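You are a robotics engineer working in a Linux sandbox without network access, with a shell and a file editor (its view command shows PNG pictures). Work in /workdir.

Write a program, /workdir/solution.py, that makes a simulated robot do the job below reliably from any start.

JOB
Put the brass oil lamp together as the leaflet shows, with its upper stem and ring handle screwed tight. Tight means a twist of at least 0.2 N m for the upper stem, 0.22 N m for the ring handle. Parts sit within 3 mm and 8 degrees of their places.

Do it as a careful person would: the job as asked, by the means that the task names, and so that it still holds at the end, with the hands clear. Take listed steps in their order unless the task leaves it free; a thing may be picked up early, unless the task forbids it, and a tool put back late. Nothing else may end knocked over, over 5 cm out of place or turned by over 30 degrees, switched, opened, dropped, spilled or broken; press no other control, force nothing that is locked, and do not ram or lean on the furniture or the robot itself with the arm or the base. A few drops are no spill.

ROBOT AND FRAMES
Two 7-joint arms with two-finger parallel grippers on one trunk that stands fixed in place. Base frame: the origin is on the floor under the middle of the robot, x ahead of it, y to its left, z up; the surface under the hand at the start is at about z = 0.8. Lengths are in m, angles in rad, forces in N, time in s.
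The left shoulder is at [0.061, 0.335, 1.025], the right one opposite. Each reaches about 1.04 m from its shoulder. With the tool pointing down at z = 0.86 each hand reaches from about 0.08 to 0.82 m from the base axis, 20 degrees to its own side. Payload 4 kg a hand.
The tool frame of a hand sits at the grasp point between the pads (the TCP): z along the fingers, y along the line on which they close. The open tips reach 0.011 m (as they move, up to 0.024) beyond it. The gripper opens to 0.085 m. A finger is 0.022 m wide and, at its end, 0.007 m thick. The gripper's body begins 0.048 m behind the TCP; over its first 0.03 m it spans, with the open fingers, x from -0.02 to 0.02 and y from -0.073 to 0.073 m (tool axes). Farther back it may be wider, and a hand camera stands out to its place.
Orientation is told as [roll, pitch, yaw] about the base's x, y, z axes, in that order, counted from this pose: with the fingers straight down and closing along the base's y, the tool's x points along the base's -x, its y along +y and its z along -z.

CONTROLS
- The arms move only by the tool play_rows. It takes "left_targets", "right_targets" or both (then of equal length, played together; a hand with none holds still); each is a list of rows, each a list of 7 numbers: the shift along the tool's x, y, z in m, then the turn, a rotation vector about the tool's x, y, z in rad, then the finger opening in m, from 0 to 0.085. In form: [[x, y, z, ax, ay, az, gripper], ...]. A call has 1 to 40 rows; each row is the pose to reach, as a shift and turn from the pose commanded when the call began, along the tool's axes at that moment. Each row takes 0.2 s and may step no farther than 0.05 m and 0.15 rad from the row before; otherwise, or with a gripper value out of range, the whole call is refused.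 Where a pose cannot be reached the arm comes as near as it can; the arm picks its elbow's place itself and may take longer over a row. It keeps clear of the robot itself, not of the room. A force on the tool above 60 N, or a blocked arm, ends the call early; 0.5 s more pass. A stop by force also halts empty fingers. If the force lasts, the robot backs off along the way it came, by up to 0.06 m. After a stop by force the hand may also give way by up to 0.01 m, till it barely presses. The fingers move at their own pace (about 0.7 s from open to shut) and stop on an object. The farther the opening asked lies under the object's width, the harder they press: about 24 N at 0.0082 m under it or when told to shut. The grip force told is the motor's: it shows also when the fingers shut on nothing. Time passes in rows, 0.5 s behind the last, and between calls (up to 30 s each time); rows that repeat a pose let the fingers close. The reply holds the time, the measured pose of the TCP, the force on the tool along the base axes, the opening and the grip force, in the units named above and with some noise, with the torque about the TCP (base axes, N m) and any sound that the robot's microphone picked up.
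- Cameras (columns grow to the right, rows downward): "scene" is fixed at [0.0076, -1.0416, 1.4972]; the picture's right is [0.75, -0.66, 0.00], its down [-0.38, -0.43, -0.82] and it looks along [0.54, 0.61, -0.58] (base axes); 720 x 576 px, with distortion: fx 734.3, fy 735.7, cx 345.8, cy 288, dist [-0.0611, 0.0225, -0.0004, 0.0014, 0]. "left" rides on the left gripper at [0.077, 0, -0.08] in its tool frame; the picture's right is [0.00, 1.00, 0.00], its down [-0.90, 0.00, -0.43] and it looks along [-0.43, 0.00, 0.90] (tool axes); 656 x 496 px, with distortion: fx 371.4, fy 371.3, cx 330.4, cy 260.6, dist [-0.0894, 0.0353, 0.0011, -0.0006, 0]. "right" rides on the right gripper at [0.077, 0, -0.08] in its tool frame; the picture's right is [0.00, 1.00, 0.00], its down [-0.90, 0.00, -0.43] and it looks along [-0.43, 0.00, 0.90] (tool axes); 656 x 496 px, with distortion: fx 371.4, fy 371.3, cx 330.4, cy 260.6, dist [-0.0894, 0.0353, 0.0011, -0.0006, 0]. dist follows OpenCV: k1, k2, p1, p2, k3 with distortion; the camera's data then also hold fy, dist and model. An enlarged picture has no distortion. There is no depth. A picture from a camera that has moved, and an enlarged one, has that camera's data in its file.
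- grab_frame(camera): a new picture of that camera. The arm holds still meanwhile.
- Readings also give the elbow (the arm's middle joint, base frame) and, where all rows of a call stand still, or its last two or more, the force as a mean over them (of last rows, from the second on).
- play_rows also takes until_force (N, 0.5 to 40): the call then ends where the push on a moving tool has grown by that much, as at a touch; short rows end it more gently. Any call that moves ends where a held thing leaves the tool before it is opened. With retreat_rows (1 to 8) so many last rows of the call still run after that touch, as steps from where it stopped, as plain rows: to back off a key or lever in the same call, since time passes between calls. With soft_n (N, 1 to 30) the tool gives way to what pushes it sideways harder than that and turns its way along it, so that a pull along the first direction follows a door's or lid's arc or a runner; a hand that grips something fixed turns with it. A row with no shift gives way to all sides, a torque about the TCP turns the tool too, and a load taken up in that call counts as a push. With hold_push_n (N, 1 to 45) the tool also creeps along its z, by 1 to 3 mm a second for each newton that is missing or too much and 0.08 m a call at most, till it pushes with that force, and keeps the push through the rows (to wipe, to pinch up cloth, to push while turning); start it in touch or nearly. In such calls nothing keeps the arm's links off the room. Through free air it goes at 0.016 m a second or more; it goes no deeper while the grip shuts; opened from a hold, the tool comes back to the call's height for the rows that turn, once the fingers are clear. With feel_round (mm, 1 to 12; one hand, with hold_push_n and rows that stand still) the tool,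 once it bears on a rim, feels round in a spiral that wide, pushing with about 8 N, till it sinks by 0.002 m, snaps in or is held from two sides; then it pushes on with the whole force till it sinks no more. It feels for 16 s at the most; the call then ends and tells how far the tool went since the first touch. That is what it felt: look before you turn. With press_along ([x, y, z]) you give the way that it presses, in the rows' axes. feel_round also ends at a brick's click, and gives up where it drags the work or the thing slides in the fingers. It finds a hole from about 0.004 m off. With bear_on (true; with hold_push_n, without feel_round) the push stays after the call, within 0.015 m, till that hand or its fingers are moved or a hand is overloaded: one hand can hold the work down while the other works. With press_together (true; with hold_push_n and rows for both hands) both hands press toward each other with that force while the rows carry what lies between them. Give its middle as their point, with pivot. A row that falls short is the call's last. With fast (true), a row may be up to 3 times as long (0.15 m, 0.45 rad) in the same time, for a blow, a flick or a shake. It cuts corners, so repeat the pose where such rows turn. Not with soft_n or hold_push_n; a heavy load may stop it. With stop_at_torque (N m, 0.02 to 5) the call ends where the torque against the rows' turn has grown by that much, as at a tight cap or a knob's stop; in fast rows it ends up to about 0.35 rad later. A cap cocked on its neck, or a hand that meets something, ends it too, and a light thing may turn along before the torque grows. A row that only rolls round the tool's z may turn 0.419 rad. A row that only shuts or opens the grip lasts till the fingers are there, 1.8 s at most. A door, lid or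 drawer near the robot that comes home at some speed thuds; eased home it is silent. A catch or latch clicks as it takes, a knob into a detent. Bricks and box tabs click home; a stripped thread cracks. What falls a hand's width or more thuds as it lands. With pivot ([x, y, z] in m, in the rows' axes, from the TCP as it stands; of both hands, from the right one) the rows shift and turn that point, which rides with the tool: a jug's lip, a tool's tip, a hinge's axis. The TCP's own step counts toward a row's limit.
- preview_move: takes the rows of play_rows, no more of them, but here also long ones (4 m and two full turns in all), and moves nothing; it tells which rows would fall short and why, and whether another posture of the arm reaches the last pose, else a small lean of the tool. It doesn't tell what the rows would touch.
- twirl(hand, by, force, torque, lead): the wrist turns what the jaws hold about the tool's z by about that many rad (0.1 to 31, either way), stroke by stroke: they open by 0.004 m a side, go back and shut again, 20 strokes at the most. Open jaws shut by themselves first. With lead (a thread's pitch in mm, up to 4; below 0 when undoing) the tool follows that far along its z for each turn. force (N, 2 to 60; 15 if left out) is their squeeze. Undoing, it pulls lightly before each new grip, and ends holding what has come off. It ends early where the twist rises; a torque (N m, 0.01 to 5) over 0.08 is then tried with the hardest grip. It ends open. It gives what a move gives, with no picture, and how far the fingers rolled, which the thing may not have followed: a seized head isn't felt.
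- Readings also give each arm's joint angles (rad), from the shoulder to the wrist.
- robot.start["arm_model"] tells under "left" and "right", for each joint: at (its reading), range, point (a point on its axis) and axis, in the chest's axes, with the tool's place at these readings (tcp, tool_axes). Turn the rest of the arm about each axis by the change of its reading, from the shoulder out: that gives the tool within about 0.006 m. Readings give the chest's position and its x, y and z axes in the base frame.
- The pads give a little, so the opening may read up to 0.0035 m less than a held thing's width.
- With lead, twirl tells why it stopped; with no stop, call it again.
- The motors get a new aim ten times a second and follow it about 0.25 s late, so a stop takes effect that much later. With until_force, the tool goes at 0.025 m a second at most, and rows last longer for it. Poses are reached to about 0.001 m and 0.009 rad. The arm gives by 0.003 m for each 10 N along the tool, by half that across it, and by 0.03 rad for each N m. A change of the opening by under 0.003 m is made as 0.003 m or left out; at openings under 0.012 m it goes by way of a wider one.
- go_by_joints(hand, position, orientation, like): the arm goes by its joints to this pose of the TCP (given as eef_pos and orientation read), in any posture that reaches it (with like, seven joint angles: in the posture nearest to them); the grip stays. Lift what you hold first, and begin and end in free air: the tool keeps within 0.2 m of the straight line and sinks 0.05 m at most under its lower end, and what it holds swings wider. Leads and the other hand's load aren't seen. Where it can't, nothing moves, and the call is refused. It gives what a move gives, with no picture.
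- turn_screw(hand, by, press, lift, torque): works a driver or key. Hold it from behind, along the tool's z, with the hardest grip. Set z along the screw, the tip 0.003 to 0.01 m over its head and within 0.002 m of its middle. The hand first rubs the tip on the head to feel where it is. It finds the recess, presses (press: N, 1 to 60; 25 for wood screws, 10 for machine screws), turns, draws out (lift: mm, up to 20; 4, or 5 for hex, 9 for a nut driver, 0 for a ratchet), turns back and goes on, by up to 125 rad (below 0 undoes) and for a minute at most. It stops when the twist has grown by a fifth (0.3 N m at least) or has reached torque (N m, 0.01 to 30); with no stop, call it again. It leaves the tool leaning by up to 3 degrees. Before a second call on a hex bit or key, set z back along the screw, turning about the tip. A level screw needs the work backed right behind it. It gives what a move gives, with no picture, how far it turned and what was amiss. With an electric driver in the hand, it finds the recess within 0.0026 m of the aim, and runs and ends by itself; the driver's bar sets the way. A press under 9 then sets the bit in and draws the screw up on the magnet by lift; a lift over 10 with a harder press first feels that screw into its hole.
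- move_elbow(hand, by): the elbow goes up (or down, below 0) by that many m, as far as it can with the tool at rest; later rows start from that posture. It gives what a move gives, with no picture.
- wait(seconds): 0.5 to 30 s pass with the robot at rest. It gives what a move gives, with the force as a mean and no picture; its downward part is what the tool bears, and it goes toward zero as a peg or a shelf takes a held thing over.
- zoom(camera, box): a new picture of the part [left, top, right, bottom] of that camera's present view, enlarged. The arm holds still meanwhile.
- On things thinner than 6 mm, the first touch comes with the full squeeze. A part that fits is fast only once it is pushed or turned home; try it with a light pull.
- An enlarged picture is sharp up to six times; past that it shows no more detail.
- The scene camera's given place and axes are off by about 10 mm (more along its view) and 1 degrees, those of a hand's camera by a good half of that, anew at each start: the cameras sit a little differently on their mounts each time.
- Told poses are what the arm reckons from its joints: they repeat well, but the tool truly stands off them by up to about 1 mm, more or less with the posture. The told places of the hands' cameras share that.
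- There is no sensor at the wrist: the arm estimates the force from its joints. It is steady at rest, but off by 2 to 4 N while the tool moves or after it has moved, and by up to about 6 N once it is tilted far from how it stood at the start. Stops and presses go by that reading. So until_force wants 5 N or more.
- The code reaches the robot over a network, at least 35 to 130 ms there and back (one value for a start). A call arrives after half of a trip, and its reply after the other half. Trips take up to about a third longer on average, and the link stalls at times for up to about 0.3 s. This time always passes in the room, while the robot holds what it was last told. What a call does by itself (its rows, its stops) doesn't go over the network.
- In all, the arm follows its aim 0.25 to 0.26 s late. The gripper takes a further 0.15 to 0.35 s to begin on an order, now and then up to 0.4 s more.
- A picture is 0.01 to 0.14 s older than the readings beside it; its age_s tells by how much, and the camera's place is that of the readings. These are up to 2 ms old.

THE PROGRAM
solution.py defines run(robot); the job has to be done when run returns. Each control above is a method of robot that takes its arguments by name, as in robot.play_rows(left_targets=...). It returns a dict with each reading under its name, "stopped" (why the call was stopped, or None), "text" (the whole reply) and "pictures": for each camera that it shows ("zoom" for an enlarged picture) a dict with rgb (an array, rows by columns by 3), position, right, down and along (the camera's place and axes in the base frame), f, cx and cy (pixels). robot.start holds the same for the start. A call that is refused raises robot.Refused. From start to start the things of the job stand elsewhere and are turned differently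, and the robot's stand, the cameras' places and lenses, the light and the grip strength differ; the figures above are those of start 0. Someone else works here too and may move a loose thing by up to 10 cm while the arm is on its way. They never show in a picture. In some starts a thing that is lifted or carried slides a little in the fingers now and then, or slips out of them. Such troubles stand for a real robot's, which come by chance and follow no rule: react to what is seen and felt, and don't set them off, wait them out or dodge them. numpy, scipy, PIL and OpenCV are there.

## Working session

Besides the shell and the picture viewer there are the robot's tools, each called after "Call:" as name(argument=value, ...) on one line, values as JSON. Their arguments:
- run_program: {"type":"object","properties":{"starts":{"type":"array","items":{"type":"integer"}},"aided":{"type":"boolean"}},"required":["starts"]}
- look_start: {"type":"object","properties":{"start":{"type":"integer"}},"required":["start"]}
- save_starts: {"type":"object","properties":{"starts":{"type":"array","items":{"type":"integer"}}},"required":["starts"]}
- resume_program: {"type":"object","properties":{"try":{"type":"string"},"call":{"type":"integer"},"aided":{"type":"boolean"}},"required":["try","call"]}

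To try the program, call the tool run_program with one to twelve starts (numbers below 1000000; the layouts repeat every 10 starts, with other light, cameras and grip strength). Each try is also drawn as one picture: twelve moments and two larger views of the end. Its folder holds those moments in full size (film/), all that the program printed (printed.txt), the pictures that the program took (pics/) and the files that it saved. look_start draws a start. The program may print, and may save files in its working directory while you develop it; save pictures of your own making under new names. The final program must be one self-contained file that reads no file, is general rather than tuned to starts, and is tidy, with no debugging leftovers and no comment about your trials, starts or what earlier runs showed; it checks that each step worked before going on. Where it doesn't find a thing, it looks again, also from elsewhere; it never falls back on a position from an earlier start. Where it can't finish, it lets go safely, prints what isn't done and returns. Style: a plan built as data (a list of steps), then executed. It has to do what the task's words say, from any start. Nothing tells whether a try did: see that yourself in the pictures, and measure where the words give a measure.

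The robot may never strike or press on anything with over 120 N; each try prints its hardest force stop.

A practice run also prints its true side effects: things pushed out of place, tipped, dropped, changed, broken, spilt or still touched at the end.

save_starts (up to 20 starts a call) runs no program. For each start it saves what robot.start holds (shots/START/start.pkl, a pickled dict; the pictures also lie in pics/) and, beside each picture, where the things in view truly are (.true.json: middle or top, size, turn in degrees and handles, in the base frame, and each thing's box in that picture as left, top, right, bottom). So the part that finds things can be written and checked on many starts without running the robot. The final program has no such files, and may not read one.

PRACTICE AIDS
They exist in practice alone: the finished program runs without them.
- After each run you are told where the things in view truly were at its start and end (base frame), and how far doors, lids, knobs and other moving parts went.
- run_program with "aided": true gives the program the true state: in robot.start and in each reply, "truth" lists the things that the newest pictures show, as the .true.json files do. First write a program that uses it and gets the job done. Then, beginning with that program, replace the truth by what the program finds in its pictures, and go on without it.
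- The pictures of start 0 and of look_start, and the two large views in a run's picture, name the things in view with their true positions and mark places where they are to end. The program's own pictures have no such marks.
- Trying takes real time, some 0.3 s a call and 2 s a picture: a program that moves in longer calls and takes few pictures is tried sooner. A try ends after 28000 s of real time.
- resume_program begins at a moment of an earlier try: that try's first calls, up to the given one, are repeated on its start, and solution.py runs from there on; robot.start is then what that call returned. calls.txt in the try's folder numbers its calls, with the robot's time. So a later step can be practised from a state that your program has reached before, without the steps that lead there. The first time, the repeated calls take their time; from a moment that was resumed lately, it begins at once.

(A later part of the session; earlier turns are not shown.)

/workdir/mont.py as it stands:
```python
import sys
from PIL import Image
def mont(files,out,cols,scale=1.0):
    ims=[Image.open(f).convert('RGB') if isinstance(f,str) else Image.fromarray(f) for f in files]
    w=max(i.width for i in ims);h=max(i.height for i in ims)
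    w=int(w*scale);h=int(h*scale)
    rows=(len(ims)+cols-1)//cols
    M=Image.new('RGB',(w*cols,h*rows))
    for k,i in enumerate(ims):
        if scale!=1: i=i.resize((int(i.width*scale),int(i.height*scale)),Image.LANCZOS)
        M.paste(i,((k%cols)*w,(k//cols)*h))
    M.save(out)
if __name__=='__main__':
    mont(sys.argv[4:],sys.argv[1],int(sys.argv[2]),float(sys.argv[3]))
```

View /workdir/tmp/a.png

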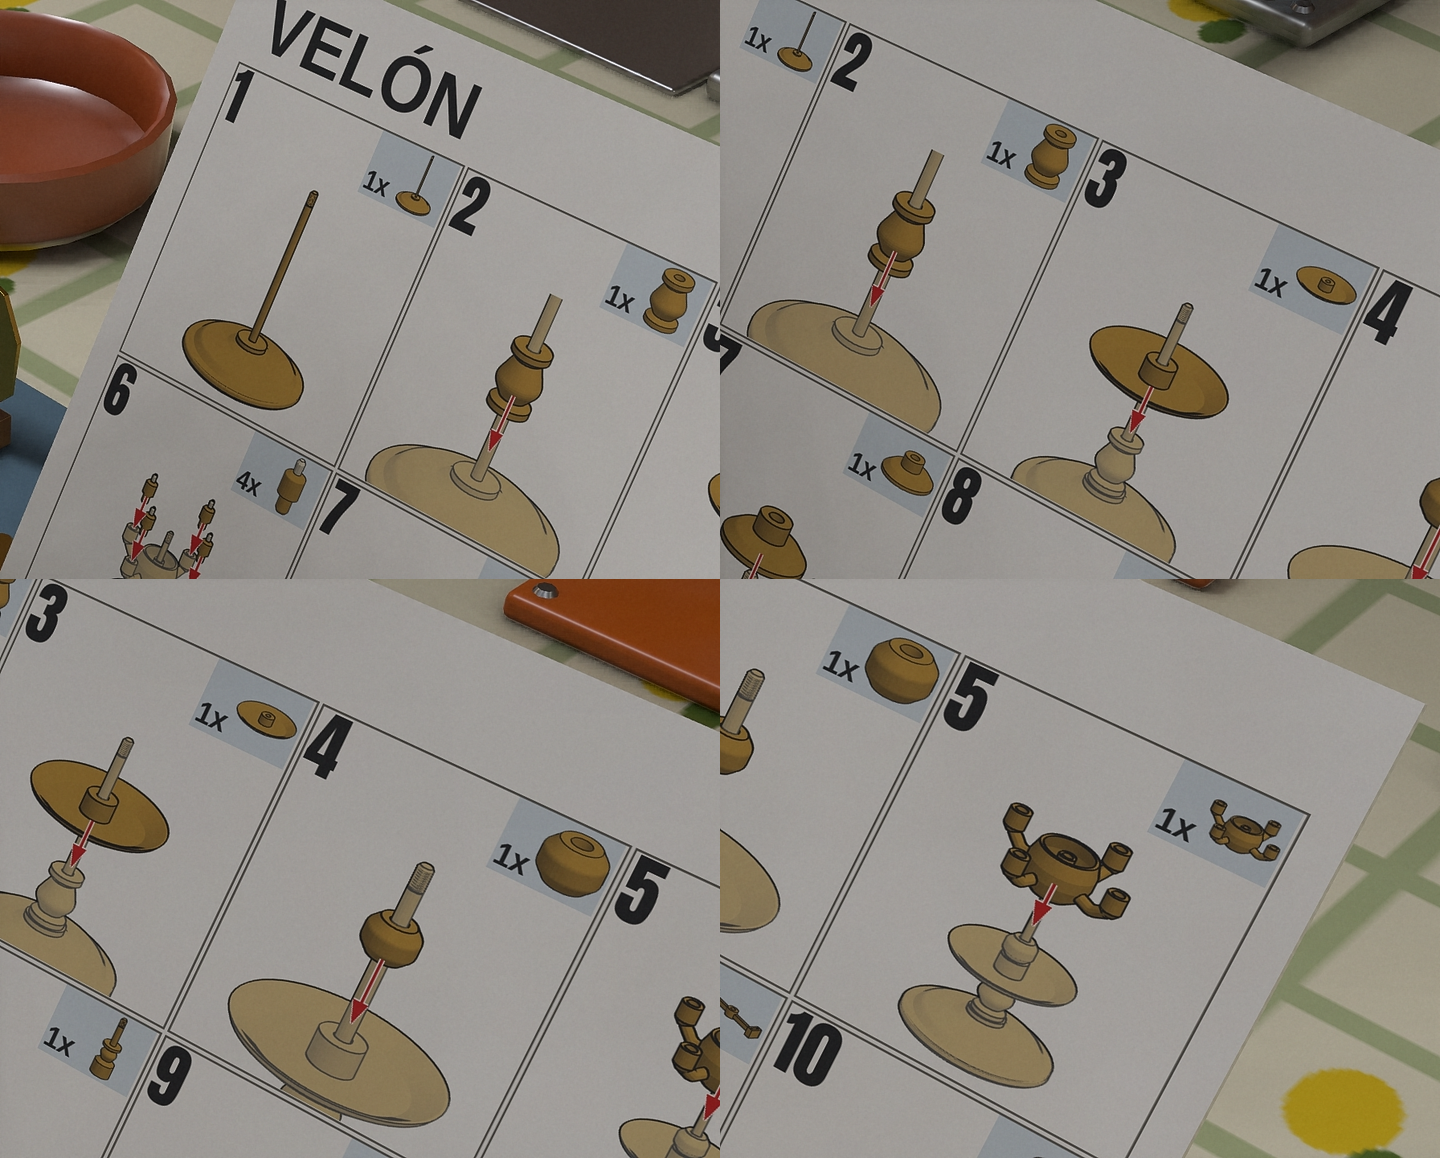

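View /workdir/tmp/b.png

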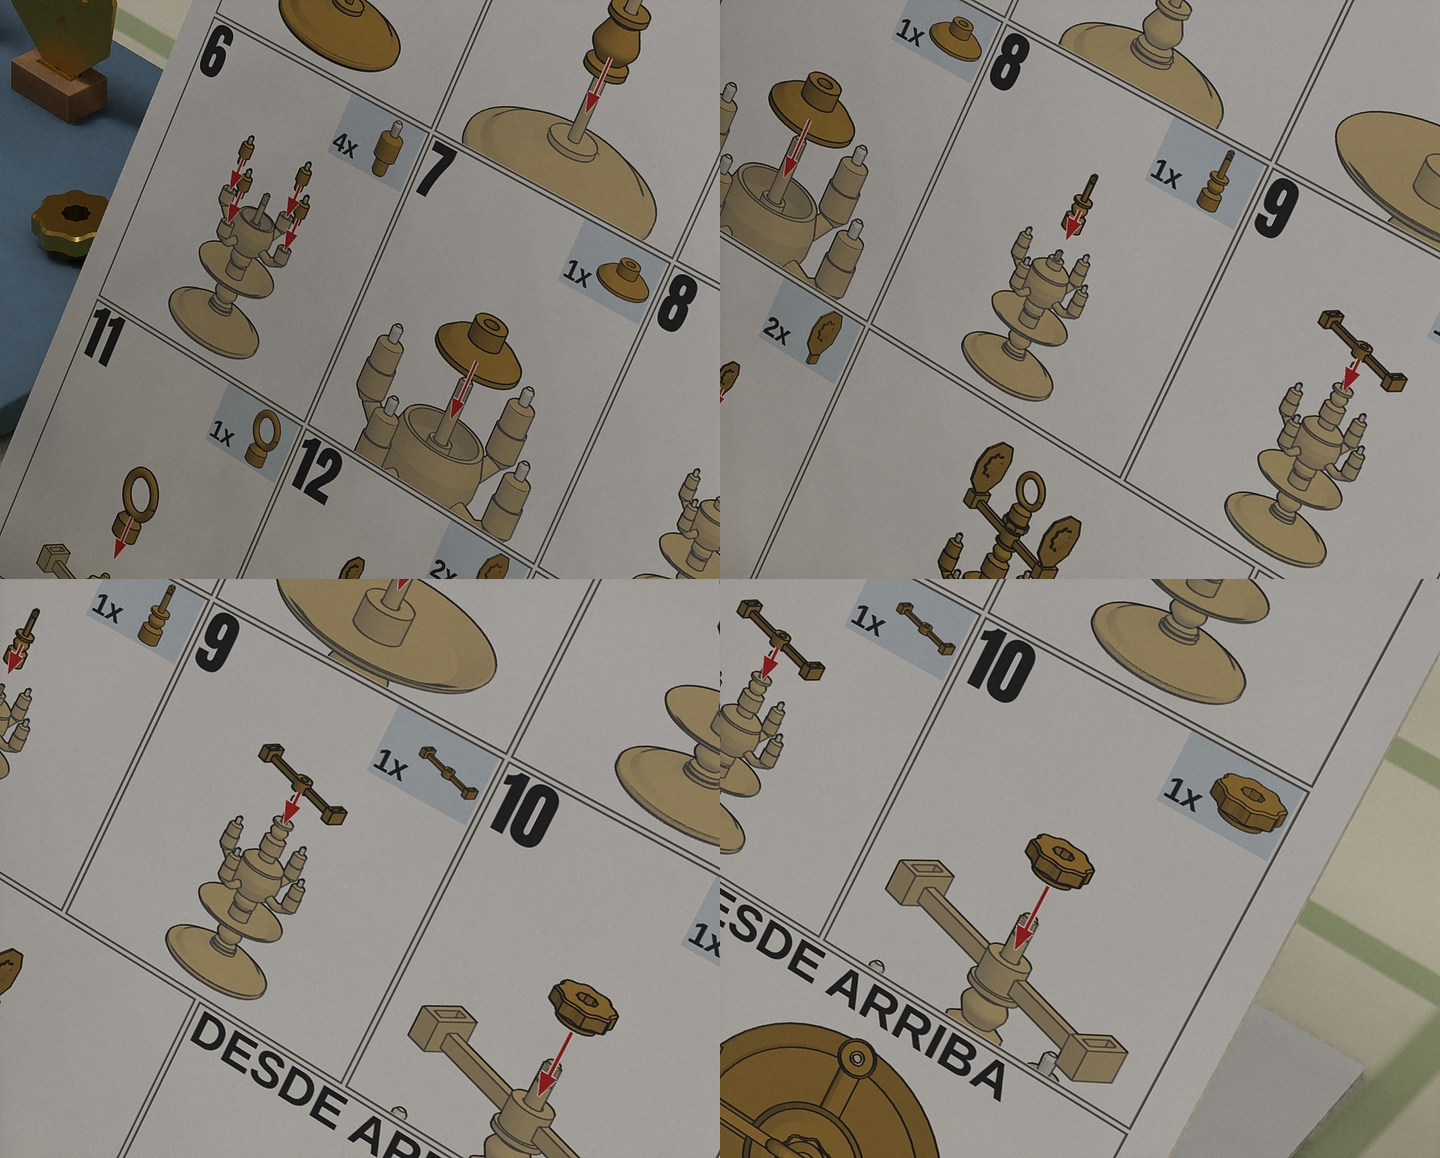

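View /workdir/tmp/c.png

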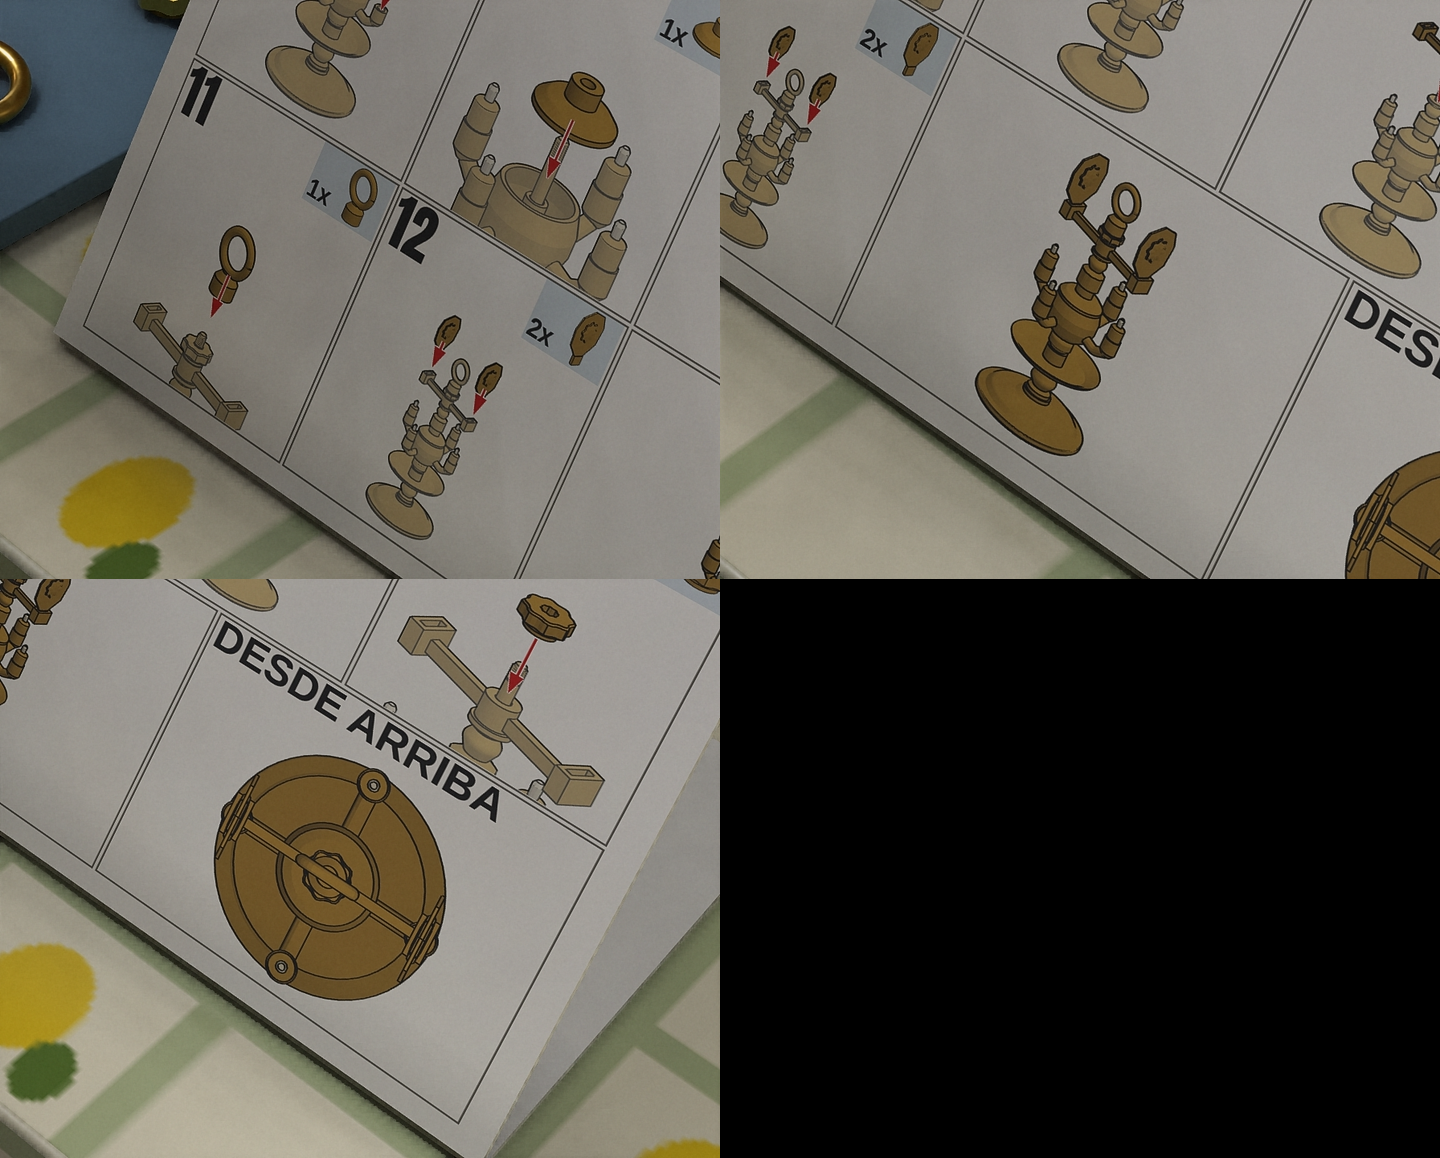

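```bash
cd /workdir; cat > truths.py <<'EOF'
import json,glob,pickle,sys
for s in sys.argv[1:]:
    d={}
    for c in ('scene','left','right'):
        j=json.load(open(f'shots/{s}/pics/000_{c}.true.json'))
        if s=='0' and c=='left': print(str(j)[:700])
        T=j if isinstance(j,list) else j.get('things',j)
        for t in T: d[(t['name'],tuple(t['centre']))]=t
    st=pickle.load(open(f'shots/{s}/start.pkl','rb'))
    print('START',s,st['left_eef_pos'],st['right_eef_pos'],st['chest position'],st['pictures']['scene']['position'])
    for k in sorted(d):
        t=d[k];print('   %-14s'%t['name'],t['centre'],'yaw',t['yaw'],'tilt',t['tilt'],t['foot_top_z'])
EOF
python3 truths.py 0 1 2 3 4 5 6 7 8 9; python3 mont.py tmp/a.png 3 0.7 shots/[1-9]/pics/000_scene.png
```

```text
{'time_s': 0.0, 'things': [{'name': 'lamp foot', 'centre': [0.65, -0.06, 0.886], 'size': [0.13, 0.13, 0.172], 'yaw': -90.0, 'tilt': 0, 'foot_top_z': [0.8, 0.972], 'box': [104, 314, 215, 393]}, {'name': 'baluster', 'centre': [0.509, 0.169, 0.833], 'size': [0.033, 0.033, 0.038], 'yaw': -5.0, 'tilt': 0, 'foot_top_z': [0.814, 0.852], 'box': [340, 244, 373, 287]}, {'name': 'drip pan', 'centre': [0.675, 0.24, 0.822], 'size': [0.11, 0.11, 0.016], 'yaw': -90.0, 'tilt': 0, 'foot_top_z': [0.814, 0.83], 'box': [366, 352, 460, 422]}, {'name': 'brass bead', 'centre': [0.478, 0.046, 0.814], 'size': [0.028, 0.026, 0.018], 'yaw': -65.0, 'tilt': 56, 'foot_top_z': [0.795, 0.832], 'box': [212, 213, 241, 241]},
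START 0 [0.4349, 0.1496, 1.0737] [0.4559, -0.2961, 1.0758] [0.0001, -0.0001, 1.0249] [ 0.0076 -1.0416  1.4972]
   baluster       [0.509, 0.169, 0.833] yaw -5.0 tilt 0 [0.814, 0.852]
   brass bead     [0.478, 0.046, 0.814] yaw -65.0 tilt 56 [0.795, 0.832]
   drip pan       [0.675, 0.24, 0.822] yaw -90.0 tilt 0 [0.814, 0.83]
   fluted collar  [0.646, -0.362, 0.82] yaw 92.0 tilt 0 [0.814, 0.826]
   font lid       [0.535, -0.095, 0.81] yaw -62.0 tilt 0 [0.8, 0.82]
   lamp foot      [0.65, -0.06, 0.886] yaw -90.0 tilt 0 [0.8, 0.972]
   lamp shade     [0.7, -0.295, 0.85] yaw 0.0 tilt 0 [0.814, 0.887]
   lamp shade     [0.7, -0.22, 0.85] yaw 0.0 tilt 0 [0.814, 0.887]
   oil font       [0.66, 0.11, 0.834] yaw -45.0 tilt 0 [0.814, 0.854]
   ring handle    [0.565, -0.351, 0.822] yaw -12.0 tilt 101 [0.805, 0.839]
   shade bar      [0.53, -0.261, 0.822] yaw 30.0 tilt 0 [0.814, 0.83]
   upper stem     [0.708, -0.39, 0.826] yaw 56.0 tilt 92 [0.806, 0.846]
   wick holder    [0.52, 0.22, 0.822] yaw -90.0 tilt 0 [0.804, 0.84]
   wick holder    [0.52, 0.27, 0.822] yaw -90.0 tilt 0 [0.804, 0.84]
   wick holder    [0.57, 0.22, 0.822] yaw -90.0 tilt 0 [0.804, 0.84]
   wick holder    [0.57, 0.27, 0.822] yaw -90.0 tilt 0 [0.804, 0.84]
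START 1 [0.4148, 0.1981, 1.0734] [0.4193, -0.1892, 1.1109] [-0.0002, 0.0, 1.0246] [ 1.1521 -1.0023  1.4907]
   baluster       [0.585, 0.2, 0.833] yaw -90.0 tilt 0 [0.814, 0.852]
   brass bead     [0.562, 0.123, 0.823] yaw -165.0 tilt 0 [0.814, 0.832]
   drip pan       [0.68, 0.355, 0.821] yaw -96.0 tilt 19 [0.794, 0.847]
   fluted collar  [0.659, -0.338, 0.82] yaw -157.0 tilt 0 [0.814, 0.826]
   font lid       [0.605, -0.135, 0.824] yaw 150.0 tilt 0 [0.814, 0.834]
   lamp foot      [0.7, -0.01, 0.886] yaw -90.0 tilt 0 [0.8, 0.972]
   lamp shade     [0.748, -0.256, 0.85] yaw -3.0 tilt 0 [0.814, 0.887]
   lamp shade     [0.752, -0.181, 0.85] yaw -3.0 tilt 0 [0.814, 0.887]
   oil font       [0.71, 0.16, 0.834] yaw -45.0 tilt 0 [0.814, 0.854]
   ring handle    [0.711, -0.265, 0.822] yaw -39.0 tilt 101 [0.805, 0.839]
   shade bar      [0.666, -0.207, 0.822] yaw -93.0 tilt 0 [0.814, 0.83]
   upper stem     [0.567, -0.24, 0.826] yaw 90.0 tilt 92 [0.807, 0.845]
   wick holder    [0.556, 0.382, 0.808] yaw 177.0 tilt 90 [0.796, 0.819]
   wick holder    [0.57, 0.27, 0.822] yaw -90.0 tilt 0 [0.804, 0.84]
   wick holder    [0.57, 0.32, 0.822] yaw -90.0 tilt 0 [0.804, 0.84]
   wick holder    [0.62, 0.27, 0.822] yaw -90.0 tilt 0 [0.804, 0.84]
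START 2 [0.421, 0.1832, 1.1349] [0.4032, -0.221, 1.1439] [0.0001, -0.0, 1.0247] [-0.3753 -0.9547  2.3046]
   baluster       [0.546, 0.218, 0.833] yaw -37.0 tilt 0 [0.814, 0.852]
   brass bead     [0.541, 0.101, 0.823] yaw -112.0 tilt 0 [0.814, 0.832]
   drip pan       [0.724, 0.28, 0.822] yaw -91.0 tilt 0 [0.814, 0.83]
   fluted collar  [0.705, -0.304, 0.82] yaw -6.0 tilt 0 [0.814, 0.826]
   font lid       [0.643, -0.223, 0.824] yaw 75.0 tilt 0 [0.814, 0.834]
   lamp foot      [0.712, -0.027, 0.886] yaw -88.0 tilt 0 [0.8, 0.972]
   lamp shade     [0.75, -0.245, 0.85] yaw 0.0 tilt 0 [0.814, 0.887]
   lamp shade     [0.75, -0.17, 0.85] yaw 0.0 tilt 0 [0.814, 0.887]
   oil font       [0.708, 0.15, 0.834] yaw -46.0 tilt 0 [0.814, 0.854]
   ring handle    [0.692, -0.16, 0.822] yaw -4.0 tilt 101 [0.805, 0.839]
   shade bar      [0.605, -0.043, 0.808] yaw 65.0 tilt 0 [0.8, 0.816]
   upper stem     [0.836, -0.203, 0.812] yaw -169.0 tilt 92 [0.792, 0.832]
   wick holder    [0.547, 0.374, 0.808] yaw -177.0 tilt 90 [0.798, 0.818]
   wick holder    [0.569, 0.261, 0.822] yaw -91.0 tilt 0 [0.804, 0.84]
   wick holder    [0.619, 0.261, 0.822] yaw -91.0 tilt 0 [0.804, 0.84]
   wick holder    [0.619, 0.311, 0.822] yaw -91.0 tilt 0 [0.804, 0.84]
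START 3 [0.435, 0.1478, 1.1049] [0.4492, -0.3047, 1.0583] [0.0, -0.0002, 1.0248] [-0.0863 -1.0055  1.3766]
   baluster       [0.516, 0.234, 0.833] yaw -18.0 tilt 0 [0.814, 0.852]
   brass bead     [0.535, 0.135, 0.823] yaw -90.0 tilt 0 [0.814, 0.832]
   drip pan       [0.669, 0.339, 0.822] yaw 178.0 tilt 0 [0.814, 0.83]
   fluted collar  [0.621, -0.394, 0.806] yaw 36.0 tilt 180 [0.8, 0.812]
   font lid       [0.525, -0.146, 0.824] yaw -67.0 tilt 0 [0.814, 0.834]
   lamp foot      [0.674, -0.021, 0.886] yaw -91.0 tilt 0 [0.8, 0.972]
   lamp shade     [0.7, -0.245, 0.85] yaw 0.0 tilt 0 [0.814, 0.887]
   lamp shade     [0.7, -0.17, 0.85] yaw 0.0 tilt 0 [0.814, 0.887]
   oil font       [0.666, 0.174, 0.834] yaw 91.0 tilt 0 [0.814, 0.854]
   ring handle    [0.559, -0.344, 0.821] yaw 13.0 tilt 103 [0.803, 0.84]
   shade bar      [0.615, -0.2, 0.822] yaw -90.0 tilt 0 [0.814, 0.83]
   upper stem     [0.736, -0.348, 0.828] yaw -33.0 tilt 65 [0.8, 0.856]
   wick holder    [0.482, 0.176, 0.818] yaw 76.0 tilt 0 [0.8, 0.836]
   wick holder    [0.52, 0.32, 0.822] yaw -90.0 tilt 0 [0.804, 0.84]
   wick holder    [0.539, 0.081, 0.818] yaw -64.0 tilt 0 [0.8, 0.836]
   wick holder    [0.55, 0.359, 0.818] yaw 25.0 tilt 0 [0.8, 0.836]
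START 4 [0.4317, 0.1587, 1.0759] [0.4682, -0.2762, 1.0565] [-0.0, -0.0, 1.0248] [ 0.1056 -1.121   1.3459]
   baluster       [0.544, 0.227, 0.833] yaw -55.0 tilt 0 [0.814, 0.852]
   brass bead     [0.554, 0.136, 0.823] yaw -3.0 tilt 0 [0.814, 0.832]
   drip pan       [0.725, 0.24, 0.822] yaw -90.0 tilt 0 [0.814, 0.83]
   fluted collar  [0.578, -0.378, 0.82] yaw -52.0 tilt 0 [0.814, 0.826]
   font lid       [0.585, -0.205, 0.824] yaw -90.0 tilt 0 [0.814, 0.834]
   lamp foot      [0.699, -0.064, 0.886] yaw -92.0 tilt 0 [0.8, 0.972]
   lamp shade     [0.75, -0.295, 0.85] yaw 0.0 tilt 0 [0.814, 0.887]
   lamp shade     [0.75, -0.22, 0.85] yaw 0.0 tilt 0 [0.814, 0.887]
   oil font       [0.71, 0.11, 0.834] yaw -45.0 tilt 0 [0.814, 0.854]
   ring handle    [0.639, -0.388, 0.822] yaw -136.0 tilt 101 [0.805, 0.839]
   shade bar      [0.659, -0.288, 0.822] yaw -178.0 tilt 0 [0.814, 0.83]
   upper stem     [0.785, -0.186, 0.826] yaw -169.0 tilt 92 [0.808, 0.844]
   wick holder    [0.564, 0.31, 0.818] yaw -158.0 tilt 0 [0.8, 0.836]
   wick holder    [0.57, 0.27, 0.822] yaw -90.0 tilt 0 [0.804, 0.84]
   wick holder    [0.62, 0.22, 0.822] yaw -90.0 tilt 0 [0.804, 0.84]
   wick holder    [0.62, 0.27, 0.822] yaw -90.0 tilt 0 [0.804, 0.84]
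START 5 [0.4708, 0.2712, 1.0914] [0.4371, -0.1417, 1.0806] [-0.0002, 0.0, 1.0247] [ 0.0149 -0.8964  1.4861]
   baluster       [0.497, 0.307, 0.833] yaw -112.0 tilt 0 [0.814, 0.852]
   brass bead     [0.493, 0.247, 0.823] yaw 118.0 tilt 0 [0.814, 0.832]
   drip pan       [0.675, 0.39, 0.822] yaw -90.0 tilt 0 [0.814, 0.83]
   fluted collar  [0.562, -0.04, 0.82] yaw -2.0 tilt 0 [0.814, 0.826]
   font lid       [0.652, -0.049, 0.824] yaw -100.0 tilt 0 [0.814, 0.834]
   lamp foot      [0.645, 0.08, 0.886] yaw -89.0 tilt 0 [0.8, 0.972]
   lamp shade     [0.7, -0.145, 0.85] yaw 0.0 tilt 0 [0.814, 0.887]
   lamp shade     [0.7, -0.07, 0.85] yaw 0.0 tilt 0 [0.814, 0.887]
   oil font       [0.66, 0.26, 0.834] yaw -45.0 tilt 0 [0.814, 0.854]
   ring handle    [0.545, -0.21, 0.842] yaw -90.0 tilt 0 [0.814, 0.869]
   shade bar      [0.6, -0.169, 0.822] yaw 81.0 tilt 0 [0.814, 0.83]
   upper stem     [0.501, -0.211, 0.826] yaw -66.0 tilt 93 [0.807, 0.844]
   wick holder    [0.503, 0.46, 0.818] yaw -167.0 tilt 0 [0.8, 0.836]
   wick holder    [0.52, 0.37, 0.822] yaw -90.0 tilt 0 [0.804, 0.84]
   wick holder    [0.52, 0.42, 0.822] yaw -90.0 tilt 0 [0.804, 0.84]
   wick holder    [0.57, 0.37, 0.822] yaw -90.0 tilt 0 [0.804, 0.84]
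START 6 [0.4898, 0.2358, 1.0558] [0.4088, -0.2102, 1.0956] [0.0002, -0.0, 1.0249] [-0.0065 -0.7576  2.0861]
   baluster       [0.585, 0.25, 0.833] yaw -90.0 tilt 0 [0.814, 0.852]
   brass bead     [0.558, 0.171, 0.823] yaw -17.0 tilt 0 [0.814, 0.832]
   drip pan       [0.725, 0.34, 0.822] yaw -90.0 tilt 0 [0.814, 0.83]
   fluted collar  [0.615, -0.123, 0.82] yaw -20.0 tilt 0 [0.814, 0.826]
   font lid       [0.585, -0.041, 0.818] yaw 131.0 tilt 18 [0.796, 0.84]
   lamp foot      [0.7, 0.04, 0.886] yaw -90.0 tilt 0 [0.8, 0.972]
   lamp shade     [0.75, -0.195, 0.85] yaw 0.0 tilt 0 [0.814, 0.887]
   lamp shade     [0.75, -0.12, 0.85] yaw 0.0 tilt 0 [0.814, 0.887]
   oil font       [0.71, 0.21, 0.834] yaw -45.0 tilt 0 [0.814, 0.854]
   ring handle    [0.694, -0.277, 0.822] yaw -94.0 tilt 101 [0.805, 0.839]
   shade bar      [0.703, -0.145, 0.822] yaw 102.0 tilt 0 [0.814, 0.83]
   upper stem     [0.774, -0.291, 0.826] yaw 78.0 tilt 92 [0.807, 0.845]
   wick holder    [0.531, 0.264, 0.818] yaw 39.0 tilt 0 [0.8, 0.836]
   wick holder    [0.532, 0.325, 0.818] yaw -82.0 tilt 0 [0.8, 0.836]
   wick holder    [0.566, 0.43, 0.808] yaw -1.0 tilt 90 [0.798, 0.818]
   wick holder    [0.62, 0.32, 0.822] yaw -90.0 tilt 0 [0.804, 0.84]
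START 7 [0.431, 0.1614, 1.1236] [0.422, -0.1827, 1.1488] [-0.0001, -0.0001, 1.0248] [ 0.1414 -1.0109  1.5392]
   baluster       [0.566, 0.268, 0.833] yaw -139.0 tilt 0 [0.814, 0.852]
   brass bead     [0.542, 0.172, 0.823] yaw -68.0 tilt 0 [0.814, 0.832]
   drip pan       [0.728, 0.341, 0.822] yaw -26.0 tilt 0 [0.814, 0.83]
   fluted collar  [0.724, -0.123, 0.82] yaw 168.0 tilt 0 [0.814, 0.826]
   font lid       [0.688, -0.202, 0.824] yaw -107.0 tilt 0 [0.814, 0.834]
   lamp foot      [0.65, -0.017, 0.886] yaw -88.0 tilt 0 [0.8, 0.972]
   lamp shade     [0.756, -0.169, 0.85] yaw 0.0 tilt 0 [0.814, 0.887]
   lamp shade     [0.757, -0.244, 0.85] yaw 0.0 tilt 0 [0.814, 0.887]
   oil font       [0.71, 0.16, 0.834] yaw -45.0 tilt 0 [0.814, 0.854]
   ring handle    [0.603, -0.367, 0.817] yaw 57.0 tilt 115 [0.786, 0.847]
   shade bar      [0.678, -0.295, 0.822] yaw -172.0 tilt 0 [0.814, 0.83]
   upper stem     [0.786, -0.379, 0.812] yaw -79.0 tilt 92 [0.794, 0.83]
   wick holder    [0.532, 0.354, 0.818] yaw 102.0 tilt 0 [0.8, 0.836]
   wick holder    [0.57, 0.32, 0.822] yaw -90.0 tilt 0 [0.804, 0.84]
   wick holder    [0.58, 0.082, 0.818] yaw -76.0 tilt 0 [0.8, 0.836]
   wick holder    [0.62, 0.32, 0.822] yaw -90.0 tilt 0 [0.804, 0.84]
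START 8 [0.4043, 0.2203, 1.1436] [0.4357, -0.1456, 1.0857] [-0.0, 0.0001, 1.0249] [-0.566   0.8361  2.0374]
   baluster       [0.584, 0.309, 0.833] yaw 70.0 tilt 0 [0.814, 0.852]
   brass bead     [0.532, 0.236, 0.823] yaw -162.0 tilt 0 [0.814, 0.832]
   drip pan       [0.717, 0.381, 0.822] yaw -94.0 tilt 0 [0.814, 0.83]
   fluted collar  [0.604, -0.269, 0.811] yaw 127.0 tilt 57 [0.793, 0.83]
   font lid       [0.609, -0.136, 0.824] yaw 97.0 tilt 0 [0.814, 0.834]
   lamp foot      [0.69, 0.073, 0.886] yaw -91.0 tilt 0 [0.8, 0.972]
   lamp shade     [0.75, -0.145, 0.85] yaw 0.0 tilt 0 [0.814, 0.887]
   lamp shade     [0.75, -0.07, 0.85] yaw 0.0 tilt 0 [0.814, 0.887]
   oil font       [0.698, 0.228, 0.834] yaw -3.0 tilt 0 [0.814, 0.854]
   ring handle    [0.665, -0.228, 0.822] yaw -77.0 tilt 101 [0.805, 0.839]
   shade bar      [0.58, -0.029, 0.822] yaw 84.0 tilt 0 [0.814, 0.83]
   upper stem     [0.784, -0.226, 0.828] yaw -33.0 tilt 65 [0.8, 0.856]
   wick holder    [0.561, 0.371, 0.822] yaw -94.0 tilt 0 [0.804, 0.84]
   wick holder    [0.565, 0.421, 0.822] yaw -94.0 tilt 0 [0.804, 0.84]
   wick holder    [0.611, 0.368, 0.822] yaw -94.0 tilt 0 [0.804, 0.84]
   wick holder    [0.615, 0.418, 0.822] yaw -94.0 tilt 0 [0.804, 0.84]
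START 9 [0.412, 0.2047, 1.146] [0.4301, -0.1627, 1.1208] [0.0, 0.0, 1.0247] [ 1.0766 -0.6604  1.7754]
   baluster       [0.509, 0.254, 0.833] yaw 113.0 tilt 0 [0.814, 0.852]
   brass bead     [0.524, 0.19, 0.823] yaw 115.0 tilt 0 [0.814, 0.832]
   drip pan       [0.675, 0.34, 0.822] yaw -90.0 tilt 0 [0.814, 0.83]
   fluted collar  [0.588, -0.322, 0.81] yaw 85.0 tilt 30 [0.797, 0.823]
   font lid       [0.53, -0.075, 0.824] yaw 36.0 tilt 0 [0.814, 0.834]
   lamp foot      [0.686, 0.033, 0.886] yaw -84.0 tilt 0 [0.8, 0.972]
   lamp shade     [0.7, -0.195, 0.85] yaw 0.0 tilt 0 [0.814, 0.887]
   lamp shade     [0.7, -0.12, 0.85] yaw 0.0 tilt 0 [0.814, 0.887]
   oil font       [0.66, 0.21, 0.834] yaw -45.0 tilt 0 [0.814, 0.854]
   ring handle    [0.646, -0.248, 0.822] yaw 175.0 tilt 101 [0.805, 0.839]
   shade bar      [0.655, -0.146, 0.822] yaw -94.0 tilt 0 [0.814, 0.83]
   upper stem     [0.776, -0.191, 0.812] yaw -7.0 tilt 92 [0.793, 0.831]
   wick holder    [0.482, 0.348, 0.818] yaw -110.0 tilt 0 [0.8, 0.836]
   wick holder    [0.52, 0.32, 0.822] yaw -90.0 tilt 0 [0.804, 0.84]
   wick holder    [0.57, 0.32, 0.822] yaw -90.0 tilt 0 [0.804, 0.84]
   wick holder    [0.57, 0.37, 0.822] yaw -90.0 tilt 0 [0.804, 0.84]
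```

View /workdir/tmp/a.png

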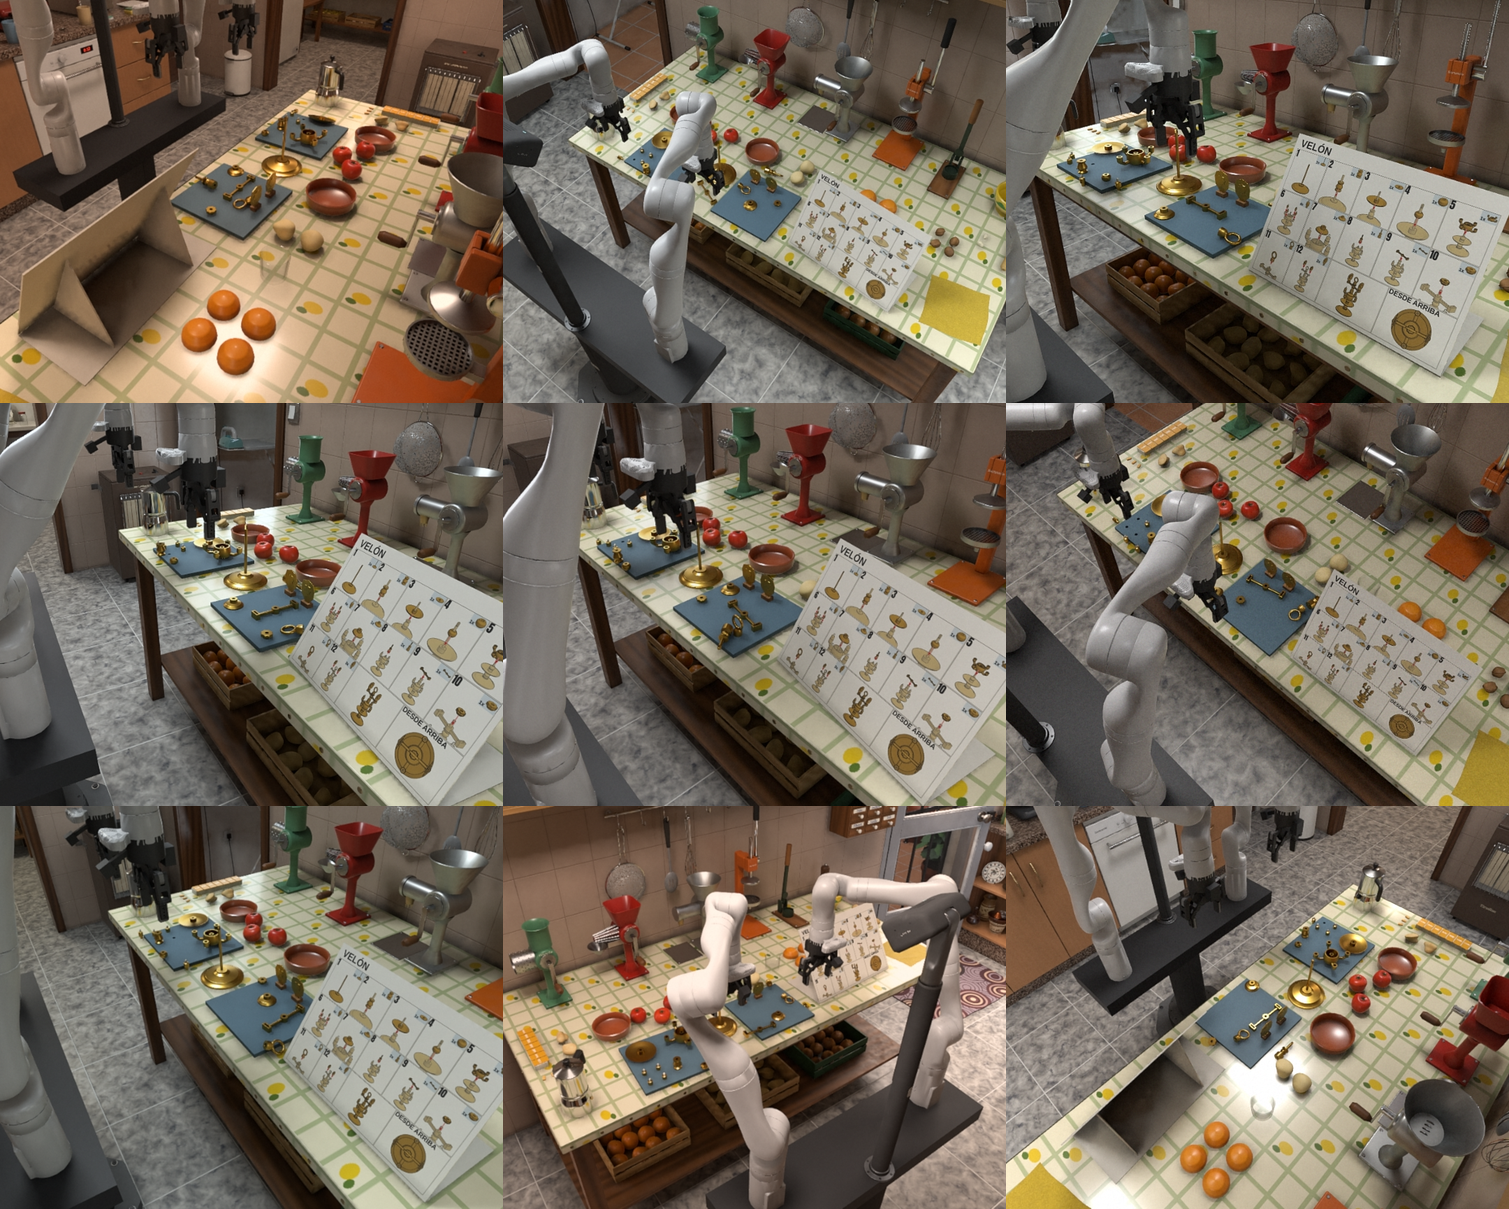

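```bash
cd /workdir; python3 - <<'EOF'
from PIL import Image
from mont import mont
import numpy as np
for c in ('left','right'):
    ims=[np.array(Image.open(f'shots/{s}/pics/000_{c}.png').convert('RGB'))[170:,:][::-1,::-1].copy() for s in range(10)]
    mont(ims,f'tmp/{c}.png',2,1.0)
EOF
```

```text
(no output)
```

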